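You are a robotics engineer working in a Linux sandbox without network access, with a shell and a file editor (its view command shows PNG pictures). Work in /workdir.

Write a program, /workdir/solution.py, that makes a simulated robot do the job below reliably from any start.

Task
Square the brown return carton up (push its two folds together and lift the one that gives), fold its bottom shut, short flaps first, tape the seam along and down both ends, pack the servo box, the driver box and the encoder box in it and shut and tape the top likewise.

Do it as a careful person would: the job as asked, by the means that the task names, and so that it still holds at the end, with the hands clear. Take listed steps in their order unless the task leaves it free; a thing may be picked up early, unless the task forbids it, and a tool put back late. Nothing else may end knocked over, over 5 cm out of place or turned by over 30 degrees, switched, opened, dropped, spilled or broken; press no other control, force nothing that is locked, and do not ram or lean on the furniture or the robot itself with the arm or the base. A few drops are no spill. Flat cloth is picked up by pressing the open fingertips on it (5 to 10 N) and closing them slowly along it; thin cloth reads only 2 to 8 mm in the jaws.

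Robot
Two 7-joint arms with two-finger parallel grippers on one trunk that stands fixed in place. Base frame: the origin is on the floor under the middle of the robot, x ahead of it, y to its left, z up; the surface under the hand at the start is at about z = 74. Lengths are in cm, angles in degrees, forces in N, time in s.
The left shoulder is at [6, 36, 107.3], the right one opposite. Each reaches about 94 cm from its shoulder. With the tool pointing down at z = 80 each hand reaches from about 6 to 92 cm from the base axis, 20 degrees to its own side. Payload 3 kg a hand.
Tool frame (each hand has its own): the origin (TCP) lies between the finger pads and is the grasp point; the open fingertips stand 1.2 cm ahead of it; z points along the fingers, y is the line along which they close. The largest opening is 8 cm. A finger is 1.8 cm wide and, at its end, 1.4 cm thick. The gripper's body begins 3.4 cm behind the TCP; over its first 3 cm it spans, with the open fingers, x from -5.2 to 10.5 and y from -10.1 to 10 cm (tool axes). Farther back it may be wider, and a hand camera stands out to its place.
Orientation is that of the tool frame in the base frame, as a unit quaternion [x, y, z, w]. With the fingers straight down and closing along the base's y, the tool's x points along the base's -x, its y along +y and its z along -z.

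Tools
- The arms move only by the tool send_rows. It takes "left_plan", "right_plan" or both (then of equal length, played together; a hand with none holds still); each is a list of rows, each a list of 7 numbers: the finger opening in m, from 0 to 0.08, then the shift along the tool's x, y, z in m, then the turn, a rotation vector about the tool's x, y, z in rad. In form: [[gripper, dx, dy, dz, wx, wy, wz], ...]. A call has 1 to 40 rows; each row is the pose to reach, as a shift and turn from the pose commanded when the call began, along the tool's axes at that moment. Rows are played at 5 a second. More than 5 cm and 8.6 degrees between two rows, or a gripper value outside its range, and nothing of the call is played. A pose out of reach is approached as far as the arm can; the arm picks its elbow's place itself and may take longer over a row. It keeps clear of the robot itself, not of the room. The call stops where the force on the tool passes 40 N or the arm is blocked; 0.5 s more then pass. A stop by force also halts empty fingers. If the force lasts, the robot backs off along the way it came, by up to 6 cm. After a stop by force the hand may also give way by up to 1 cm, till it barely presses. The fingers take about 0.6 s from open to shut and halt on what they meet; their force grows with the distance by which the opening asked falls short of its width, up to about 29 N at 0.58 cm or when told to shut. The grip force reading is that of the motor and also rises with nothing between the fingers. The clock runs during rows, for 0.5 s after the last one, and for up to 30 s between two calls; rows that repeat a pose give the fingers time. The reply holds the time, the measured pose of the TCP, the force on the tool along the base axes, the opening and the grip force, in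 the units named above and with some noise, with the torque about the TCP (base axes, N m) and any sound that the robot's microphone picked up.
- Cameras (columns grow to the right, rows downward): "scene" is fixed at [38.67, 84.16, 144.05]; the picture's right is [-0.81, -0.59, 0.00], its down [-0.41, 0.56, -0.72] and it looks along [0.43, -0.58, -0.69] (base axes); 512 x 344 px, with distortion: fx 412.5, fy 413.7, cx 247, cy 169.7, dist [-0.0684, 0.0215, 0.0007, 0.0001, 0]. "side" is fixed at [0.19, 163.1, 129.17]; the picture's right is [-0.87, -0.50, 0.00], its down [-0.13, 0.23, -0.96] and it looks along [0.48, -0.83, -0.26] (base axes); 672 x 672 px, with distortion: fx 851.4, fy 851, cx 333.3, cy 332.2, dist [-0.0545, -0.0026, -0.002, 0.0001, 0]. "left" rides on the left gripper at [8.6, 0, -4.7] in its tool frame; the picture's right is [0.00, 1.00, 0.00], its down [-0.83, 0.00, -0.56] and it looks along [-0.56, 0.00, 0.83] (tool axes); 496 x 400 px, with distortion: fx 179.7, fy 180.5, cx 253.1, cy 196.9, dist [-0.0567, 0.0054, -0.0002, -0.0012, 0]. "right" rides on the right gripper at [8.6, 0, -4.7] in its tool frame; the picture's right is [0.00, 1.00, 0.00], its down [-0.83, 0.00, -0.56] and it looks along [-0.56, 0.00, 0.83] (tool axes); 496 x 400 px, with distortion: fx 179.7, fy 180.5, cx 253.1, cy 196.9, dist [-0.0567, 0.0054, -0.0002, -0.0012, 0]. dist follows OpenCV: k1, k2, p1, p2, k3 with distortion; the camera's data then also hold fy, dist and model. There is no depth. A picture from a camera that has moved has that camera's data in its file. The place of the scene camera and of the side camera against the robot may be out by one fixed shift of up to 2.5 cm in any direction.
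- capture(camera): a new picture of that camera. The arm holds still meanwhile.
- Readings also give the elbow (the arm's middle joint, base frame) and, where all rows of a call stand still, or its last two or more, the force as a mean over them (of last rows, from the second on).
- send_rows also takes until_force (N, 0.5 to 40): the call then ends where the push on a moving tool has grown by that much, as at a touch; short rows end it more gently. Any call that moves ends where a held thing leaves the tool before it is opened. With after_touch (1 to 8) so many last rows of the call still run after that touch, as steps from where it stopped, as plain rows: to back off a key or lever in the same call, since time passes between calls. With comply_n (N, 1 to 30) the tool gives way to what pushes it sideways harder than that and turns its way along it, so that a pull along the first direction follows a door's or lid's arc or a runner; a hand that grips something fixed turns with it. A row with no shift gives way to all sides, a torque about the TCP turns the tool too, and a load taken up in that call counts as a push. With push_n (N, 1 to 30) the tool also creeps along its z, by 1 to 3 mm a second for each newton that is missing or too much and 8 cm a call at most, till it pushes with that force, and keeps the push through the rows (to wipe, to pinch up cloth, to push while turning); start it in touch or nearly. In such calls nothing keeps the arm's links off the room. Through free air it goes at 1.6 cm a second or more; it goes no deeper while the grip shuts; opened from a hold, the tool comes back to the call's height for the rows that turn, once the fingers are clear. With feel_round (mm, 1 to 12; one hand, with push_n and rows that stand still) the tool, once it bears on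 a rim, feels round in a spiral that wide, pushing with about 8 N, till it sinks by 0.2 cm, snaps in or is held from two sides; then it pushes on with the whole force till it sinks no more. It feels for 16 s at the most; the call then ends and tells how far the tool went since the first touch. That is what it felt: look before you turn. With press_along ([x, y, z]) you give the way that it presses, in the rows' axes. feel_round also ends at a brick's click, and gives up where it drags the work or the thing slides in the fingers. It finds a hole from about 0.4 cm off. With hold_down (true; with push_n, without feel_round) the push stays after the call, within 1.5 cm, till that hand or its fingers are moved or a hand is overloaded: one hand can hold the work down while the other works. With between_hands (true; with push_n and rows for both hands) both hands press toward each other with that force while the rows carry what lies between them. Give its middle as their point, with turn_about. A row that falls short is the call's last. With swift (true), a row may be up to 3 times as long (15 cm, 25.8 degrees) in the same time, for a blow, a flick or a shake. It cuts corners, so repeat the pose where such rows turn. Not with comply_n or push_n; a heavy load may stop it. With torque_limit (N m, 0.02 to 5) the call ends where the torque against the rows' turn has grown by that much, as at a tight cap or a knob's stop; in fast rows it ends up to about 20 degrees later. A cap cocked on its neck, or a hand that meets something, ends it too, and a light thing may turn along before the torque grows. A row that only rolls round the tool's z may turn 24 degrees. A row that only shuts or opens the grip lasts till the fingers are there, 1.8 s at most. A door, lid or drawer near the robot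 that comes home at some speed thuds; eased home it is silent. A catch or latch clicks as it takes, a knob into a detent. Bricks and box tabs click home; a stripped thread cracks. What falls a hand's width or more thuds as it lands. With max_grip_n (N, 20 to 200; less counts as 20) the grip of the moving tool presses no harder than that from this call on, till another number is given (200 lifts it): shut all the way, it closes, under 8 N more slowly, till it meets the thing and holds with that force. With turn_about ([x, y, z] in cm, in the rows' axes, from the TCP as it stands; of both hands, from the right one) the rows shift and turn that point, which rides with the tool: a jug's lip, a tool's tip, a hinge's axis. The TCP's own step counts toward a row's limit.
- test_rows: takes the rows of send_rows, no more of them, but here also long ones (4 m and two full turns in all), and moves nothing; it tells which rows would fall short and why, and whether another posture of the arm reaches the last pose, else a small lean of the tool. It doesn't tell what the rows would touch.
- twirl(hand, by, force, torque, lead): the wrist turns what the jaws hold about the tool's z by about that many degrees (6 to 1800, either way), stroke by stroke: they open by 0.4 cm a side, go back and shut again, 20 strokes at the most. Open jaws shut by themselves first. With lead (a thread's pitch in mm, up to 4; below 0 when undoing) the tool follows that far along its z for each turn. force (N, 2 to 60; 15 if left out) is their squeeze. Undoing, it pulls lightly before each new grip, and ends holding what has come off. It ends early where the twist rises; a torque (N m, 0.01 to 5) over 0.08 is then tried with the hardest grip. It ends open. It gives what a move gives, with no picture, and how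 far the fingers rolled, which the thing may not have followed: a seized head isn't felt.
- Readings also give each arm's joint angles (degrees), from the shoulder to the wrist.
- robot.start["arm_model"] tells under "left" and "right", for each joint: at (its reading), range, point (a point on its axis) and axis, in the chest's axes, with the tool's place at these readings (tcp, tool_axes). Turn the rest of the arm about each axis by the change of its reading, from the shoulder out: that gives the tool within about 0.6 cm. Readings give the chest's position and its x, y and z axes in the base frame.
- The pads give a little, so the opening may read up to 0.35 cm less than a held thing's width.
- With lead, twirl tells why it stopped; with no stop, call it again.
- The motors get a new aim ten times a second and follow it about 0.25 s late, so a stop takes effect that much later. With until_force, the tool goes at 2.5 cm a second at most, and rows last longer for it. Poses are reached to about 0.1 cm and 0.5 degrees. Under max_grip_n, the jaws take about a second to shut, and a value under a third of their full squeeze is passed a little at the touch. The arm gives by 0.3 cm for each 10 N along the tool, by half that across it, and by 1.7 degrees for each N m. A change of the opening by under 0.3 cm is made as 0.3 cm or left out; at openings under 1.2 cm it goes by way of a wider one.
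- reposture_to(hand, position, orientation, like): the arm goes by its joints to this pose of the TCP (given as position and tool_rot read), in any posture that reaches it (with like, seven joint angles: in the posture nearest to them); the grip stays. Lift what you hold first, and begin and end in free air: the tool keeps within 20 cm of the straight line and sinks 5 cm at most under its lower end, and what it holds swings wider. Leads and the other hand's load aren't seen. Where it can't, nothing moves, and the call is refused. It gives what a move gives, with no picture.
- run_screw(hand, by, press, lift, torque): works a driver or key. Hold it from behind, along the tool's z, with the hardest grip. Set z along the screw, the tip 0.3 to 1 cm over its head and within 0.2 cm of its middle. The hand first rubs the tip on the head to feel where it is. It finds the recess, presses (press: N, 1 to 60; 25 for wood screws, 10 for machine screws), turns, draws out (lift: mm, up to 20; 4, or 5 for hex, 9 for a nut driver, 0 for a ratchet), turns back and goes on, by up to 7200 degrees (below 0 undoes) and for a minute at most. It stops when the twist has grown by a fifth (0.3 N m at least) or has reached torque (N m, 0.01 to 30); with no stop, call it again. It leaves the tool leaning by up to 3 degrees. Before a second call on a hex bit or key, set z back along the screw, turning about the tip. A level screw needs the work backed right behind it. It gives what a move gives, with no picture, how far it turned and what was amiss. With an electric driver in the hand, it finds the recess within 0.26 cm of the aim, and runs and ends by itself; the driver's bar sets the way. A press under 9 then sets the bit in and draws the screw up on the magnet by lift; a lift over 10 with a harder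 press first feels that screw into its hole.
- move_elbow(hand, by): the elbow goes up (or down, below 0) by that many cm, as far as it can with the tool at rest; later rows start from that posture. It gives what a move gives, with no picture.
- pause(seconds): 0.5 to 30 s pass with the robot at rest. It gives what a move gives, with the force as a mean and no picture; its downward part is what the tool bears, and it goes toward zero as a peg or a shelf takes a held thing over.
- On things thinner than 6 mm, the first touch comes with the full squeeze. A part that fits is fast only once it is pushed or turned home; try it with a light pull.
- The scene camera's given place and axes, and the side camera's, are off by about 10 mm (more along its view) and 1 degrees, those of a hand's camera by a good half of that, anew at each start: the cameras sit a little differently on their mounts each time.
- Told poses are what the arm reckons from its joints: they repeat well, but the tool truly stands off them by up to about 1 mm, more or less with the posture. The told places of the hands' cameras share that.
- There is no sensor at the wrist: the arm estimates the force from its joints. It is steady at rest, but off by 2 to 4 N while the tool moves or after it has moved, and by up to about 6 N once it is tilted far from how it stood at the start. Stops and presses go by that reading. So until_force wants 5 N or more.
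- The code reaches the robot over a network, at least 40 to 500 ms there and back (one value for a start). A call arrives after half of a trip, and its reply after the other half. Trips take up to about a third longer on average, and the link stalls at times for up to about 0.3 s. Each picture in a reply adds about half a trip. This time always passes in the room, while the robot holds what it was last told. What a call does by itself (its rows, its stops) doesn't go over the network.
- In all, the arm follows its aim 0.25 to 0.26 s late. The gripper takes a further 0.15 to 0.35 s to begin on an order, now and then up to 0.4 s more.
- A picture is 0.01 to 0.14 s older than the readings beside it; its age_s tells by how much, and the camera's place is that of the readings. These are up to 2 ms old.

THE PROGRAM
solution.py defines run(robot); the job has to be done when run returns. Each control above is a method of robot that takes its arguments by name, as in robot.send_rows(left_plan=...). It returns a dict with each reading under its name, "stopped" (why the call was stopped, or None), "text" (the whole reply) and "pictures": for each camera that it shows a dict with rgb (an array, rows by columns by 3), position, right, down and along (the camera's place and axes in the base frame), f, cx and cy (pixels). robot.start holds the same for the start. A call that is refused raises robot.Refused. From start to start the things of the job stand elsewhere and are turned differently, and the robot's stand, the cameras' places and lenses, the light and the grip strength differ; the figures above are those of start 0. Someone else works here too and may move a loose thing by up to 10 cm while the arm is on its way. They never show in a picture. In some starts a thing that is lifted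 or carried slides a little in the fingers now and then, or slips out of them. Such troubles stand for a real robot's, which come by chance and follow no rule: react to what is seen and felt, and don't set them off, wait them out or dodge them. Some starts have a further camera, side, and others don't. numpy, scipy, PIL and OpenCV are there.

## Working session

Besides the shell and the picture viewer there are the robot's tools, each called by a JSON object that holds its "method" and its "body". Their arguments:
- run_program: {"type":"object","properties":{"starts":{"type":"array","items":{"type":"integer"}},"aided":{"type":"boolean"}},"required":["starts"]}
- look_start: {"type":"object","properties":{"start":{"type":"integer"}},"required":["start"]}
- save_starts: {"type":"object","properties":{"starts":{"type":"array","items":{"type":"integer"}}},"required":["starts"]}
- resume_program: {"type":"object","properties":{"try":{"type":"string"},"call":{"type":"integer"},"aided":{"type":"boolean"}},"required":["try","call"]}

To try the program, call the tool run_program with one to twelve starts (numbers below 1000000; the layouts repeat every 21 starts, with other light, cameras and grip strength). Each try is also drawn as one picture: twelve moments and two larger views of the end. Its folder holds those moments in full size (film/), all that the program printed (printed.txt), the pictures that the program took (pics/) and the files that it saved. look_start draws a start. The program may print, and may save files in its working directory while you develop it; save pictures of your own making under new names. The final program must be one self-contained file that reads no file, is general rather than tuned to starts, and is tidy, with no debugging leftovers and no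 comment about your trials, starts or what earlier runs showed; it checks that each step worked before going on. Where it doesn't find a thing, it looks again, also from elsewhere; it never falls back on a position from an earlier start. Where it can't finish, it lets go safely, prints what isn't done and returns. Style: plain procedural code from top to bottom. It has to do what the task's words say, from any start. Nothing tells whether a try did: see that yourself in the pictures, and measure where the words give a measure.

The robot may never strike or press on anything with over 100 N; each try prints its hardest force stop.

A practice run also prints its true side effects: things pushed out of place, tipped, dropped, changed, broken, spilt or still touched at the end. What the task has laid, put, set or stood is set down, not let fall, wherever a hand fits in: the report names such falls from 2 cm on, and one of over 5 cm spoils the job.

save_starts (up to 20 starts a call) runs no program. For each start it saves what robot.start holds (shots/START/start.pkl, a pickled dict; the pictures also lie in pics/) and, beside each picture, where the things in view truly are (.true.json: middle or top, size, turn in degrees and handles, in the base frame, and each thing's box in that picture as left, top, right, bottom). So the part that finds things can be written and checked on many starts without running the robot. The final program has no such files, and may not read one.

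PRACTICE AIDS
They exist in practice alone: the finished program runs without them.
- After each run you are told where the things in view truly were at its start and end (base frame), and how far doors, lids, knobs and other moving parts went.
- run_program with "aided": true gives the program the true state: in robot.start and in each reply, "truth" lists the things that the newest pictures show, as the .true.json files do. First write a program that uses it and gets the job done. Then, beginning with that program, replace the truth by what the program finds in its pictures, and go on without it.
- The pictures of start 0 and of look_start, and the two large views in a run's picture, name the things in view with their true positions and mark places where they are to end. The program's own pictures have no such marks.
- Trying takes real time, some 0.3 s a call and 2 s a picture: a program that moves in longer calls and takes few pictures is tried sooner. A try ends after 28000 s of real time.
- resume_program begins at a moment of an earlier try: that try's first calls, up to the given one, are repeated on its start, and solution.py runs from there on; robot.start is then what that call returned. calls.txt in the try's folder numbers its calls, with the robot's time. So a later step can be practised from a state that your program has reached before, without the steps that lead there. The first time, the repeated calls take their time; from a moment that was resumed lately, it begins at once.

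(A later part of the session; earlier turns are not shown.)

```bash
cd /workdir; wc -l src/*.py; dev/sm 067
```

```text
  243 src/a_base.py
  102 src/b_look.py
  119 src/b_model.py
  279 src/b_things.py
  731 src/c_job.py
 1474 total
067_start13 7 standing it bottom up t=259 enc83 tap86 ptap76 fla78 ope59 bot54
  T@7 call 134: the long flaps did not stay in
  T@7 call 145: the long flaps did not stay in
  T@7 call 156: the long flaps did not stay in
  T@7 call 161: the left hand fell short of its place
067_start14 8 folding its bottom shut t=284 dri85 pdri87 tap82 ptap85 fla60 ope61 bot54
  T@8 call 158: the tape did not unroll
  T@8 call 181: the tape did not unroll
  T@8 call 203: the tape did not unroll
  T@8 call 225: the tape did not unroll
067_start15 8 folding its bottom shut t=286 enc81 penc78 tap88 ptap76 fla81 ope68 bot13
  E@8   carton bottom [59.44 16.75] 91 sh1 s0.17 [] err [-4.73  8.77] -3.3 true [90, 90, 90, 90]
  E@8   carton bottom [58.46 16.03] 96 sh3 s0.15 [] err [-5.32  9.83] 4.7 true [90, 90, 90, 90]
  E@8   carton bottom [58.29 15.88] 95 sh1 s0.15 [] err [-5.09  9.91] 4.8 true [90, 90, 90, 90]
  E@8   carton bottom [63.37 14.31] 91 sh-1 s0.13 [] err [0.09 9.04] 0.6 true [90, 90, 90, 90]
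  E@8   carton bottom [63.44  5.89] 90 sh0 s0.46 [] err [0.16 0.62] 0.4 true [90, 90, 90, 90]
  T@8 call 244: the carton would not slide to its place
  E@8   carton bottom [58.36 15.01] 90 sh1 s0.19 [] err [-4.62  9.13] -0.3 true [90, 90, 90, 90]
  E@8   carton bottom [63.18  6.8 ] 90 sh1 s0.38 [] err [0.2  0.93] -0.1 true [90, 90, 90, 90]
  E@8   carton bottom [58.49 14.67] 88 sh-3 s0.15 [] err [-4.59  9.29] -2.4 true [90, 90, 90, 90]
  E@8   carton bottom [58.09 15.31] 92 sh-3 s0.18 [] err [-4.79  9.56] 2.6 true [90, 90, 90, 90]
067_start16 8 folding its bottom shut t=326 ser88 pser91 enc82 penc80 tap91 ptap83 fla82 ope66 bot16
  T@1 call 30: stopped in row 22 (left hand): the held thing left the tool; the commanded pose is now the measured on
  E@8   carton bottom [63.57 12.59] 94 sh-1 s0.20 [] err [-0.58  5.59] -0.5 true [90, 90, 90, 90]
  E@8   carton bottom [63.4  13.49] 91 sh1 s0.22 [] err [-0.28  6.49] -0.2 true [90, 90, 90, 90]
  E@8   carton bottom [63.21 13.06] 91 sh-0 s0.18 [] err [-0.27  7.36] 0.0 true [90, 90, 90, 90]
  E@8   carton bottom [63.12 13.02] 91 sh-1 s0.17 [] err [-0.26  8.32] -0.2 true [90, 90, 90, 90]
  E@8   carton bottom [63.23  5.67] 91 sh-1 s0.44 [] err [-0.15  0.97] -0.2 true [90, 90, 90, 90]
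  T@8 call 275: the carton would not slide to its place
  E@8   carton bottom [63.23 13.21] 90 sh-1 s0.17 [] err [-0.05  8.53] 0.3 true [90, 90, 90, 90]
  T@8 call 285: the left hand fell short of its place
  E@8   carton bottom [63.21 13.68] 90 sh-0 s0.16 [] err [-0.07  9.01] -0.2 true [90, 90, 90, 90]
067_start17 8 folding its bottom shut t=295 tap86 ptap80 fla63 ope57 bot16
  T@7 call 103: stopped in row 11 (left hand): the force on the tool passed its limit at 40 N (the readings are from a
  E@8   carton bottom [62.88 12.96] 91 sh-2 s0.28 [] err [-0.3   2.57] -0.1 true [90, 90, 90, 90]
  E@8   carton bottom [62.78 12.75] 89 sh0 s0.37 [] err [-0.09  1.42] -0.0 true [90, 90, 90, 90]
  E@8   carton bottom [62.58 12.75] 88 sh-2 s0.39 [] err [0.01 1.35] -0.4 true [90, 90, 90, 90]
  E@8   carton bottom [63.05 12.92] 91 sh-0 s0.30 [] err [-0.42  2.02] -0.5 true [90, 90, 90, 90]
  T@8 call 238: the carton would not slide to its place
  E@8   carton bottom [63.13 12.93] 89 sh-1 s0.27 [] err [-0.05  2.3 ] -0.2 true [90, 90, 90, 90]
  E@8   carton bottom [62.83 12.86] 88 sh1 s0.28 [] err [-0.04  2.73] -0.9 true [90, 90, 90, 90]
  E@8   carton bottom [62.55 12.99] 89 sh-3 s0.27 [] err [-0.42  2.86] 0.2 true [90, 90, 90, 90]
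  E@8   carton bottom [62.87 12.79] 89 sh0 s0.25 [] err [-0.3   2.86] -0.3 true [90, 90, 90, 90]
067_start18 8 folding its bottom shut t=286 enc82 penc70 tap85 ptap81 fla79 ope65 bot17
  E@8   carton bottom [63.86 12.75] 96 sh-3 s0.25 [] err [-0.29  2.33] 0.2 true [90, 90, 90, 90]
  E@8   carton bottom [63.37 12.69] 91 sh-1 s0.25 [] err [-0.01  2.43] 0.8 true [90, 90, 90, 90]
  E@8   carton bottom [62.93 12.76] 89 sh3 s0.25 [] err [0.15 3.05] 0.7 true [90, 90, 90, 90]
  E@8   carton bottom [62.87 12.93] 89 sh2 s0.25 [] err [0.09 3.7 ] -0.2 true [90, 90, 90, 90]
  T@8 call 244: the carton would not slide to its place
  E@8   carton bottom [63.05 12.84] 90 sh-0 s0.21 [] err [0.17 5.4 ] 0.8 true [90, 90, 90, 90]
  E@8   carton bottom [58.19 15.88] 88 sh-1 s0.20 [] err [-4.59  8.64] -0.8 true [90, 90, 90, 90]
  E@8   carton bottom [62.85 12.87] 90 sh-1 s0.19 [] err [0.08 5.94] 0.8 true [90, 90, 90, 90]
  E@8   carton bottom [58.   15.93] 91 sh1 s0.20 [] err [-4.88  9.77] 0.9 true [90, 90, 90, 90]
  E@8   carton bottom [63.06 13.02] 91 sh1 s0.18 [] err [-0.02  6.36] 0.6 true [90, 90, 90, 90]
```

```bash
cd /workdir; cat src/a_base.py
```

```text
"""Squares up the return carton, tapes its bottom, packs the three boxes and tapes its top.

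Lengths are in cm, angles in degrees, forces in N; places are in the base frame.
A pose is a pair: the place of the TCP and the matrix of the tool's axes.
"""
import itertools
import math
from functools import partial
from types import SimpleNamespace

import cv2
import numpy as np
from scipy.ndimage import map_coordinates, maximum_filter
from scipy.optimize import least_squares
from scipy.spatial.transform import Rotation

X, Y, Z = np.eye(3)
HANDS = ('left', 'right')
SIDE = {'left': 1, 'right': -1}
SHOULDER = {'left': np.array([6.0, 36.0, 107.3]), 'right': np.array([6.0, -36.0, 107.3])}
REST = {'left': np.array([58.0, 46.0, 106.0]), 'right': np.array([56.0, -18.0, 106.0])}
DOWN = np.diag([-1.0, 1.0, -1.0])
TIP = 1.2                # the fingertips stand this far ahead of the TCP
FINGER_WIDTH, FINGER_THICKNESS = 1.8, 1.4
TABLE = 74.0
SITE_Y = 18.0            # both hands reach the work here

# The carton: hinge to hinge, and the thickness of its board.
LENGTH, WIDTH, WALL, FLAP, BOARD = 20.0, 14.0, 9.1, 7.15, 0.37
# Height of the long flaps' hinges; those of the short flaps lie one board lower.
RIM = {'bottom': TABLE + 16.2, 'top': TABLE + 9.3}
FLOOR = TABLE + 0.8
BOXES = {'servo box': (10.5, 5.2, 4.2), 'driver box': (8.5, 4.6, 3.0), 'encoder box': (8.0, 5.0, 3.4)}

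now = SimpleNamespace(robot=None, readings={}, pose={}, opening={}, heard=[], held={}, mount={}, seen={},
                      edge=None, site=None, carton=None, broken_off=False, taped=set(), bare={}, packed={}, gun_home=None)


class Trouble(Exception):
    """A step did not work."""


# ------------------------------------------------------------------ geometry

def sin(degrees):
    return math.sin(math.radians(degrees))


def cos(degrees):
    return math.cos(math.radians(degrees))


def unit(vector):
    return np.asarray(vector, float) / np.linalg.norm(vector)


def turned(axis, degrees):
    return Rotation.from_rotvec(unit(axis) * math.radians(degrees)).as_matrix()


def heading(yaw):
    return np.array([cos(yaw), sin(yaw), 0.0])


def yaw_of(vector):
    return math.degrees(math.atan2(vector[1], vector[0]))


def wrapped(angle, period=360.0):
    return (angle + period / 2) % period - period / 2


def at_height(point, height):
    return np.array([point[0], point[1], height], float)


def tool_axes(fingers, camera_side):
    z = unit(fingers)
    x = unit(camera_side - z * (camera_side @ z))
    return np.column_stack([x, np.cross(z, x), z])


def leaning(wrist_side, lean, camera_side):
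    """Tool axes with the fingers down and the wrist leaning over toward wrist_side."""
    return tool_axes(-Z * cos(lean) - wrist_side * sin(lean), camera_side)


def tips_at(point, axes):
    return point - TIP * axes[:, 2], axes


def shifted(pose, shift):
    return pose[0] + shift, pose[1]


def lean_and_spin(hand, pose, wrist=-45.0):
    """Splits the tool's turn into a lean and a spin about the vertical, with the last joint near that angle."""
    turn = Rotation.from_matrix(pose[1] @ DOWN)
    _, _, z, w = turn.as_quat()
    near = yaw_of(pose[0] - SHOULDER[hand]) + wrist * SIDE[hand]
    spin = near + wrapped(2 * math.degrees(math.atan2(z, w)) - near)
    return (turn * Rotation.from_rotvec(-Z * math.radians(spin))).as_rotvec(), spin


def stretch(hand, pose):
    """How far the wrist is from the shoulder, 1 being about as far as the arm reaches."""
    flange = pose[0] - 21.0 * pose[1][:, 2] - SHOULDER[hand]
    along = flange @ pose[1][:, 2]
    return math.hypot(np.linalg.norm(flange - along * pose[1][:, 2]) - 8.8, along) / 69.5


def within_reach(hand, pose):
    wrist = SIDE[hand] * (lean_and_spin(hand, pose)[1] - yaw_of(pose[0] - 21.0 * pose[1][:, 2] - SHOULDER[hand]))
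    return stretch(hand, pose) < 1 and -198 < wrist < 108


def drawn_in(hand, pose):
    """That pose, brought toward the shoulder if it is too far from it."""
    while stretch(hand, pose) > 1.01:
        pose = shifted(pose, 0.5 * unit(SHOULDER[hand] - pose[0]))
    return pose


# ------------------------------------------------------------------ motion

def take(reply):
    """Keeps the readings and the sounds of a reply."""
    now.readings.update(reply)
    for line in reply['text'].splitlines():
        if line.startswith('heard:'):
            now.heard += [sound.strip() for sound in line[6:].split(',')]
    return reply


def measured(hand):
    return (np.array(now.readings[hand + '_position'], float),
            Rotation.from_quat(now.readings[hand + '_tool_rot']).as_matrix())


def force(hand):
    return np.array(now.readings[hand + '_force'], float)


def corners(hand, poses):
    """Place, lean and spin, as one vector, of the present pose and of each of the given ones."""
    lean, spin = lean_and_spin(hand, now.pose[hand], now.readings[hand + '_joint angles'][6])
    vectors = [np.r_[now.pose[hand][0], lean, spin]]
    for pose in poses:
        lean, within_range = lean_and_spin(hand, pose)
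        change = wrapped(within_range - spin)
        spin = spin + change if abs(change) < 30 else within_range
        vectors.append(np.r_[pose[0], lean, spin])
    return np.array(vectors)


def follow(step=4.0, turn=8.0, until_force=None, **waypoints):
    """Moves the named hands together through their lists of poses; tells whether a touch ended it."""
    ways = {hand: corners(hand, poses) for hand, poses in waypoints.items()}
    legs = np.diff(list(ways.values()), axis=1)
    turns = np.degrees(np.linalg.norm(legs[..., 3:6], axis=2)) + abs(legs[..., 6])
    counts = np.maximum(np.linalg.norm(legs[..., :3], axis=2) / step, turns / turn).max(axis=0)
    counts = np.maximum(1, np.ceil(counts - 1e-6)).astype(int)
    paths = {}
    for hand, way in ways.items():
        rows = np.vstack([np.linspace(way[i], way[i + 1], count + 1)[1:] for i, count in enumerate(counts)])
        paths[hand] = [(row[:3], Rotation.from_rotvec(row[3:6]).as_matrix() @ turned(Z, row[6]) @ DOWN) for row in rows]
    options = {'until_force': until_force} if until_force else {}
    for first in range(0, counts.sum(), 40):
        plans = {}
        for hand, path in paths.items():
            place, axes = now.pose[hand]
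            plans[hand + '_plan'] = [
                [now.opening[hand] / 100, *map(float, axes.T @ (pose[0] - place) / 100),
                 *map(float, Rotation.from_matrix(axes.T @ pose[1]).as_rotvec())] for pose in path[first:first + 40]]
            now.pose[hand] = path[first:first + 40][-1]
        stopped = take(now.robot.send_rows(**plans, **options))['stopped']
        short = [hand for hand in paths if np.linalg.norm(measured(hand)[0] - now.pose[hand][0]) > 2.0]
        if stopped or short:
            now.pose.update({hand: measured(hand) for hand in paths})
            if until_force and stopped:
                return True
            raise Trouble(stopped or 'the %s hand fell short of its place' % short[0])
    return False


def move(hand, *poses, **options):
    return follow(**{hand: poses}, **options)


def move_both(*pairs, **options):
    follow(left=[pair[0] for pair in pairs], right=[pair[1] for pair in pairs], **options)


def both_shifted(pair, shift):
    return [shifted(pose, shift) for pose in pair]


def set_jaws(hand, opening, max_grip=200):
    now.opening[hand] = opening
    take(now.robot.send_rows(**{hand + '_plan': [[opening / 100, 0, 0, 0, 0, 0, 0]] * 2}, max_grip_n=max_grip))
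    return now.readings[hand + '_opening']


def over_the_top(hand, pose, height):
    """Waypoints: straight up, across at that height or more, and down to the pose."""
    now.pose[hand] = measured(hand)
    return [drawn_in(hand, (at_height(place, max(place[2], height)), axes)) for place, axes in (now.pose[hand], pose)] + [pose]


def travel(hand, pose, height=102.0):
    move(hand, *over_the_top(hand, pose, height))


def travel_both(pair, height=102.0):
    follow(**{hand: over_the_top(hand, pose, height) for hand, pose in zip(HANDS, pair)})


def raise_elbow(hand):
    """Brings an elbow that has strayed to one side back over the arm."""
    joints = now.readings[hand + '_joint angles']
    if abs(joints[2]) < 20:
        return
    bearing = yaw_of(now.pose[hand][0] - SHOULDER[hand])
    like = [bearing, 25.0, 0.0, 95.0, 0.0, 60.0, SIDE[hand] * (lean_and_spin(hand, now.pose[hand])[1] - bearing)]
    try:
        take(now.robot.reposture_to(hand=hand, position=now.pose[hand][0].tolist(), like=like,
                                    orientation=Rotation.from_matrix(now.pose[hand][1]).as_quat().tolist()))
    except now.robot.Refused:
        return
    now.pose[hand] = measured(hand)


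def rest(hand):
    now.opening[hand] = 8.0
    travel(hand, (REST[hand], DOWN))
    raise_elbow(hand)


def rest_both():
    now.opening.update(left=8.0, right=8.0)
    travel_both([(REST[hand], DOWN) for hand in HANDS])
    for hand in HANDS:
        raise_elbow(hand)
```

```bash
cd /workdir; sed -n 1,380p src/c_job.py
```

```text
# ------------------------------------------------------------------ the boxes

def box_axes(camera_yaw, raise_camera, roll=0.0):
    """Tool axes with the camera toward that yaw and raised, then rolled about the camera's heading."""
    side = heading(camera_yaw)
    return turned(side, roll) @ leaning(-side, raise_camera, side)


def box_grip(hand, box, height, tilts):
    """The first grip across the box, among those tilts, that the hand reaches, or None."""
    yaws = sorted((box.yaw, box.yaw + 180), key=lambda yaw: abs(wrapped(yaw - 180 + 45 * SIDE[hand])))
    for raise_camera, roll in tilts:
        for yaw in yaws:
            pose = tips_at(at_height(box.centre, height), box_axes(yaw, raise_camera, roll))
            if within_reach(hand, pose) and within_reach(hand, shifted(pose, 8 * Z)):
                return SimpleNamespace(pose=pose, yaw=yaw, raise_camera=raise_camera)
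    return None


def pick_up(hand, name, pose, width):
    """Comes down with open jaws to that pose and shuts them on a thing of that width, if it still lies there."""
    now.opening[hand] = min(width + (2.8 if name == GUN else 2.2), 8.0)
    travel(hand, shifted(pose, 5 * Z), pose[0][2] + 10)
    if not still_there(photo(hand), name):
        raise Trouble('the %s has been moved' % name)
    if move(hand, pose, step=0.5, until_force=12):
        raise Trouble('the fingers came down on the ' + name)
    if abs(set_jaws(hand, 0.0, max_grip=200 if name == GUN else 20) - width) > 0.5:
        set_jaws(hand, width + 2.2)
        raise Trouble('the jaws missed the ' + name)
    now.held[hand] = SimpleNamespace(name=name, pose=pose, width=width)


def release(hand, gap):
    set_jaws(hand, now.held.pop(hand).width + gap)


def put_down(hand, pose, height):
    """Carries what the hand holds to that pose, lifted by that height, and leaves it there."""
    name = now.held[hand].name
    move(hand, *over_the_top(hand, shifted(pose, 1.2 * Z), pose[0][2] + height), step=2.5, turn=5)
    move(hand, pose, step=0.4, until_force=14)
    release(hand, 2.2)
    move(hand, shifted(now.pose[hand], 8 * Z))
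    now.seen[name] = thing_at(pose[0] + 4 * (name == GUN) * X, 0.0)


def shift_box(name, box):
    """Sets a box down beside the work, its length pointing away from the robot."""
    hand = hand_for(box.centre)
    height = TABLE + max(1.5, BOXES[name][2] - 2.2)
    tilts = sorted(((up, roll) for up in (0, 10, 20, 30, -10) for roll in (0, 8, -8, 16, -16)),
                   key=lambda tilt: abs(tilt[0]) + 2 * abs(tilt[1]))
    grip = box_grip(hand, box, height, tilts)
    if grip is None:
        raise Trouble('the %s is out of reach' % name)
    axes = box_axes(0 if abs(wrapped(grip.yaw)) < 90 else 180, grip.raise_camera)
    pick_up(hand, name, grip.pose, BOXES[name][1])
    put_down(hand, tips_at(at_height(free_place(hand, name, box), height + 0.1), axes), 5.0)


def free_place(hand, name, box):
    """The nearest place beside the work that is clear of the other boxes."""
    if hand == 'right':
        return np.array([now.site[0] - 3, -18.5, 0.0])
    places = [np.array([now.site[0] + x, y, 0.0]) for x in (-1, 6, 13) for y in range(58, 78, 3)]
    others = [now.seen[other].centre for other in BOXES if other != name and other in now.seen]
    places = [place for place in places if all(np.linalg.norm(place - other) > 11.5 for other in others)]
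    return min(places, key=lambda place: np.linalg.norm(place - box.centre) + 3 * place[0])


def in_the_way(name, box):
    length, width, _ = BOXES[name]
    half_x = (length * abs(cos(box.yaw)) + width * abs(sin(box.yaw))) / 2
    half_y = (length * abs(sin(box.yaw)) + width * abs(cos(box.yaw))) / 2
    beside = box.centre[1] - SITE_Y
    if beside < 0:
        return beside + half_y > -33.0
    return beside - half_y < (30.0 if box.centre[0] - half_x < now.site[0] + 13 else 22.0)


def move_aside(name):
    if name in now.seen and not in_the_way(name, now.seen[name]):
        return
    box = find(name)
    if in_the_way(name, box):
        shift_box(name, box)
        if in_the_way(name, find(name)):
            raise Trouble('the %s is still in the way' % name)
    rest(hand_for(box.centre))


# Along the carton from its middle, the hand's roll, and the fingertips' height over the carton's floor.
PACKING = {'servo box': (5.3, 22, 3.7), 'driver box': (-5.7, -16, 3.1), 'encoder box': (-0.9, -3, 3.75)}


def look_inside(hand, carton, name):
    """Notes where that box lies on the carton's floor, if it does, and where those packed before lie now."""
    views = [look_down(hand, carton.centre, back, 27, bearing) for back, bearing in ((4, -45 * SIDE[hand]), (8, 0))]
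    for other in [*now.packed, name]:
        lid = shape_of(other, FLOOR - 0.1)()
        lid[0][0, 2] += lid[0][3, 2] - 0.02
        lid[0][3, 2] = 0.02
        place, reach = (now.packed[other], 1.8) if other in now.packed else (carton.centre, (4.2, 7.8))
        guesses = search(views, lambda: lid, np.r_[place[:2], 0.0], reach, np.arange(0, 360, 6), keep=8)
        guesses = [guess for guess in guesses
                   if all(math.dist(guess[:2], now.packed[known][:2]) > 3 for known in now.packed if known != other)]
        score, fit = best_fit(views, lambda: lid, guesses[:4], [2, 2, 10]) if guesses else (0, None)
        if score > 0.62:
            now.packed[other] = at_height(fit, 0.0)
    return name in now.packed


def packing_pose(name, carton):
    along, roll, height = PACKING[name]
    if name == 'encoder box':    # between the two others, with room for a finger beside the higher one
        low, high = ((now.packed[other] - carton.centre) @ carton.along + side * (BOXES[other][1] + BOXES[name][1]) / 2
                     for other, side in (('driver box', 1), ('servo box', -1)))
        along = min(low + 0.65, (low + high) / 2)
    return tips_at(at_height(carton.centre + along * carton.along + 0.4 * carton.across, FLOOR + height),
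                   box_axes(yaw_of(carton.across), 9, roll))


def pack(name):
    """Lowers a box into the carton, lying across it, until the hand's body is nearly on the rim."""
    dropped = now.broken_off and not now.carton.views
    carton = find_carton()
    if dropped:
        rest('right')
        if look_inside('left', carton, name):
            return rest('left')
    rest_both()
    for _ in range(2):
        box = find(name)
        hand = hand_for(box.centre)
        grip = box_grip(hand, box, TABLE + BOXES[name][2] - 1.05, [(9, 0)])
        if grip:
            break
        shift_box(name, box)
    else:
        raise Trouble('the %s is out of reach' % name)
    pick_up(hand, name, grip.pose, BOXES[name][1])
    expect_folds(carton.folds)
    down = packing_pose(name, carton)
    above = at_height(down[0], RIM['top'] + 10), down[1]
    move(hand, shifted(grip.pose, Z), step=0.5)
    move(hand, (at_height(grip.pose[0], above[0][2]), grip.pose[1]), above, step=3, turn=6)
    move(hand, down, step=0.5, until_force=9)
    if now.pose[hand][0][2] > down[0][2] + 1.2:
        raise Trouble('the %s did not go into the carton' % name)
    release(hand, 0.6)
    move(hand, shifted(now.pose[hand], 2 * Z - down[1][:, 2]), step=0.6)
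    move(hand, shifted(now.pose[hand], 12 * Z), step=2)
    if not look_inside(hand, carton, name):
        raise Trouble('the %s was not seen in the carton' % name)
    rest(hand)


# ------------------------------------------------------------------ the tape gun

GUN_GRIP = np.array([-4.3, -1.8, 0.0])    # in the gun's frame: x to its head, z up while it lies
GUN_ROLLER = np.array([14.15, -5.15, 0.0])
GUN_HEIGHT = TABLE + 2.9
GUN_IN_HAND = turned(Y, 17.5) @ DOWN    # the gun's weight swings its handle up against the camera


def gun_grip(gun):
    axes = turned(Z, gun.yaw)
    return at_height(gun.centre + axes @ GUN_GRIP, GUN_HEIGHT), axes @ leaning(-X, 16.5, -X)


def take_gun():
    if 'right' not in now.held:
        gun = find(GUN)
        pick_up('right', GUN, gun_grip(gun), 2.25)
        now.gun_home = now.gun_home or gun
        move('right', shifted(now.pose['right'], 2.5 * Z), step=0.5)


def lay_gun(place):
    """Sees to it that the gun lies at that place."""
    for _ in range(3):
        if 'right' in now.held:
            put_down('right', gun_grip(place), 2.5)
        gun = find(GUN)
        if now.gun_home and np.linalg.norm(gun.centre - place.centre) < 2.5 and abs(wrapped(gun.yaw - place.yaw)) < 12:
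            return rest('right')
        take_gun()
    raise Trouble('the tape gun does not lie where it should')


def gun_park():
    return thing_at([now.site[0] + 17, -7.5], 0.0)


def park_gun():
    take_gun()
    lay_gun(gun_park())


def roller_at(point, seam, slope):
    """The right hand's pose with the gun's roller there and its handle sloping from upright toward seam."""
    head = -Z * cos(slope) - seam * sin(slope)
    back = -seam * cos(slope) + Z * sin(slope)
    gun_axes = np.column_stack([head, back, np.cross(head, back)])
    return point - gun_axes @ (GUN_ROLLER - GUN_GRIP), gun_axes @ GUN_IN_HAND.T


# ------------------------------------------------------------------ squaring and turning the carton

SLIT, AJAR = 2.0, 15.0    # angles between the walls: of the flat carton, and of one that is barely open


def drag_flat():
    """Slides the flat carton to the site, with its bottom flaps toward the robot."""
    for _ in range(8):
        flat = find(FLAT)
        turn = wrapped(-90 - flat.yaw)
        if abs(turn) < 4 and np.linalg.norm(flat.centre - now.site) < 1.5:
            return flat
        end = DOWN if turn > -100 else turned(Z, 180) @ DOWN
        start = turned(Z, -turn) @ end
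        travel('left', tips_at(at_height(flat.centre, TABLE + 2.8), start), TABLE + 14)
        if not move('left', tips_at(at_height(flat.centre, TABLE), start), until_force=6):
            raise Trouble('the flat carton was not felt')
        height = now.pose['left'][0][2] - 0.4
        on_the_way = [(at_height(now.site, height), start)] if abs(turn) > 40 else []
        move('left', (at_height(flat.centre, height), start), *on_the_way, (at_height(now.site, height), end),
             step=1.5, turn=4)
        move('left', shifted(now.pose['left'], 12 * Z))
        now.seen[FLAT] = thing_at(now.site, -90.0)
    raise Trouble('the flat carton would not slide to its place')


def on_folds(corner, e, angle, gap, opened):
    """Both hands at the folds of the tube when it is open by that angle, with that gap at each.

    corner is the right hinge of the wall on the table, and e points to the right along that wall.
    A flat tube only gives where fingertips' edges bear on it at the height of its hinges. If it had
    already been opened a little, the right fingers bear on it with their sides, and if farther, end on.
    """
    tip_up = np.interp(angle, [85, 100, 135], [0, 8, 22])
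    to_left = LENGTH * (Z * sin(tip_up) - e * cos(tip_up))
    to_right = WIDTH * (e * cos(angle - tip_up) + Z * sin(angle - tip_up))
    line = unit(to_right - to_left)
    left_axes = leaning(-e, np.interp(angle, [10, 50, 75, 100, 135], [6, 20, 26, 42, 62]), -e)
    left = corner + to_left + np.interp(angle, [30, 90], [-0.04, 0.8]) * (1 - tip_up / 22) * Z
    left += FINGER_WIDTH / 2 * left_axes[:, 0] - gap * (e if angle < 50 else line)
    right_axes = leaning(e, 60 if opened > AJAR else 12, -e)
    edge = -FINGER_WIDTH / 2 * right_axes[:, 0] - (0.14 if opened <= SLIT else 0.7) * Z
    right = corner + to_right + (0.2 * line if opened > AJAR else edge) + gap * line
    return tips_at(left, left_axes), tips_at(right, right_axes)


def feel_table(hand, pose):
    """Touches the table under that pose; tells how much higher it lies than reckoned."""
    lowest = (pose[0] + TIP * pose[1][:, 2])[2] - FINGER_WIDTH / 2 * abs(pose[1][2, 0])
    touching = shifted(pose, (TABLE - lowest) * Z)
    move(hand, shifted(touching, 0.5 * Z), step=1.5)
    touched = move(hand, shifted(touching, -0.6 * Z), step=0.07, until_force=6)
    error = measured(hand)[0][2] - touching[0][2]
    move(hand, shifted(touching, (error + 0.3) * Z))
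    if not touched or abs(error) > 0.45:
        raise Trouble('the table was not felt beside the fold')
    return error


def push_folds(centre, e, opened, most, least):
    """Pushes the folds together until the tube is open by most, and follows them back to least."""
    def hands(angle, gap):
        slid = WIDTH * (cos(opened) - cos(np.clip(angle, opened, max(opened, 60))))
        return [shifted(pose, error * Z) for pose, error in zip(on_folds(corner + slid * e, e, angle, gap, opened), errors)]

    def sweep(start, end):
        move_both(*[hands(angle, np.interp(angle, [10, 40, 90], [-0.75, -0.6, -0.3]))
                    for angle in np.linspace(start, end, int(abs(end - start) / 3) + 2)[1:]])

    def squeeze():
        return (force('right') - force('left') - free) @ e / 2

    corner = at_height(centre, TABLE + BOARD) + e * (LENGTH - WIDTH * cos(opened)) / 2
    errors = [0.0, 0.0]
    rest_both()
    now.opening.update(left=4.0, right=4.0)
    travel_both(both_shifted(hands(opened, 1.8), 5 * Z), TABLE + 16 + WIDTH * sin(opened))
    errors = [feel_table(hand, pose) if hand == 'left' or opened <= SLIT else 0.0
              for hand, pose in zip(HANDS, hands(opened, 1.8))]
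    move_both(hands(opened, 1.2), step=1.3 if opened > AJAR else 0.3)
    free = force('right') - force('left')
    angle = opened + 6
    move_both(hands(opened, -0.55), hands(angle, -0.75), step=0.2)
    if opened <= AJAR:
        first = squeeze()
        if first < 4:
            raise Trouble('the folds were not felt')
        sweep(angle, 26)
        angle = 26
        if squeeze() > first + 5:
            sweep(angle, opened)
            move_both(hands(opened, 1.5), step=0.5)
            raise Trouble('the folds did not give')
    expect('open')
    sweep(angle, most)
    sweep(most, least)
    left, right = hands(least - 16, 2.5)
    move_both((shifted(left, 2 * Z), shifted(right, 3 * Z)), step=1)


def square_up():
    """Lifts the fold that gives, then bends the creases past square so that the tube stays open."""
    for _ in range(5):
        tube = now.carton and find_carton()
        opened = 90 + tube.shear if tube else SLIT
        if opened > 74:
            return
        if opened > AJAR:
            push_folds(tube.centre, -tube.along, opened, 135, 86)
        elif opened > 6:
            push_folds(tube.centre, -tube.along, opened, 66, 30)
        else:
            now.carton = None
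            flat = drag_flat()
            push_folds(flat.centre, flat.along, SLIT, 66, 30)
    raise Trouble('the carton sprang back')


def roll_over(carton, start, end, rolls, lean=8.0, opening=4.0, lift=5.0):
    """Holds the carton between both hands at its short walls and rolls it a quarter turn away from the robot.

    start and end are the places of the middle between the hands before and after; it ends square to the robot.
    """
    def hands(middle, half, roll):
        along = heading(np.interp(roll, rolls, [carton.yaw, 90]))
        return [tips_at(middle + out * (half + FINGER_WIDTH / 2 * sin(lean)),
                        turned(along, roll) @ leaning(out, 90 - lean, Z)) for out in (along, -along)]

    half = LENGTH / 2 + BOARD
    now.opening.update(left=opening, right=opening)
    travel_both(hands(start + 12 * Z, half + 3.5, rolls[0]))
    move_both(hands(start, half + 2.5, rolls[0]), step=3)
    move_both(hands(start, half + 0.8, rolls[0]), step=0.6)
    before = force('left') - force('right')
    for squeeze in np.arange(0.1, 1.4, 0.2):
        move_both(hands(start, half - squeeze, rolls[0]), step=0.4)
        if (force('left') - force('right') - before) @ carton.along / 2 > 7:
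            break
    else:
        raise Trouble('the carton was not felt between the hands')
    move_both(*[hands(start + (end + Z - start) * k + Z * lift * sin(180 * k) ** 0.6, half - squeeze,
                      np.interp(k, [0.05, 0.9], rolls)) for k in np.linspace(0, 1, 25)[1:]])
    move_both(hands(end, half - squeeze, rolls[1]), step=0.3)
    move_both(hands(end, half + 2.5, rolls[1]), step=0.7)
    move_both(hands(end + 14 * Z, half + 4, rolls[1]))


def check_state(state):
    if find_carton().state != state:
        raise Trouble('the carton did not roll over')


def stand_bottom_up():
    tube = find_carton()
    if tube.state == 'open':
        expect('bottom', UNFOLDED)
        roll_over(tube, at_height(tube.centre, TABLE + 10), at_height(now.site + 2.63 * X, TABLE + 11.6), (-45, 45))
    check_state('bottom')


def lay_on_wall():
    carton = find_carton()
    if carton.state == 'bottom':
        expect('half shut')
        roll_over(carton, at_height(carton.centre - 2.6 * carton.across, TABLE + 11.6), at_height(now.site, TABLE + 10),
                  (-45, 45))
    check_state('half shut')


def stand_upright():
    carton = find_carton()
```

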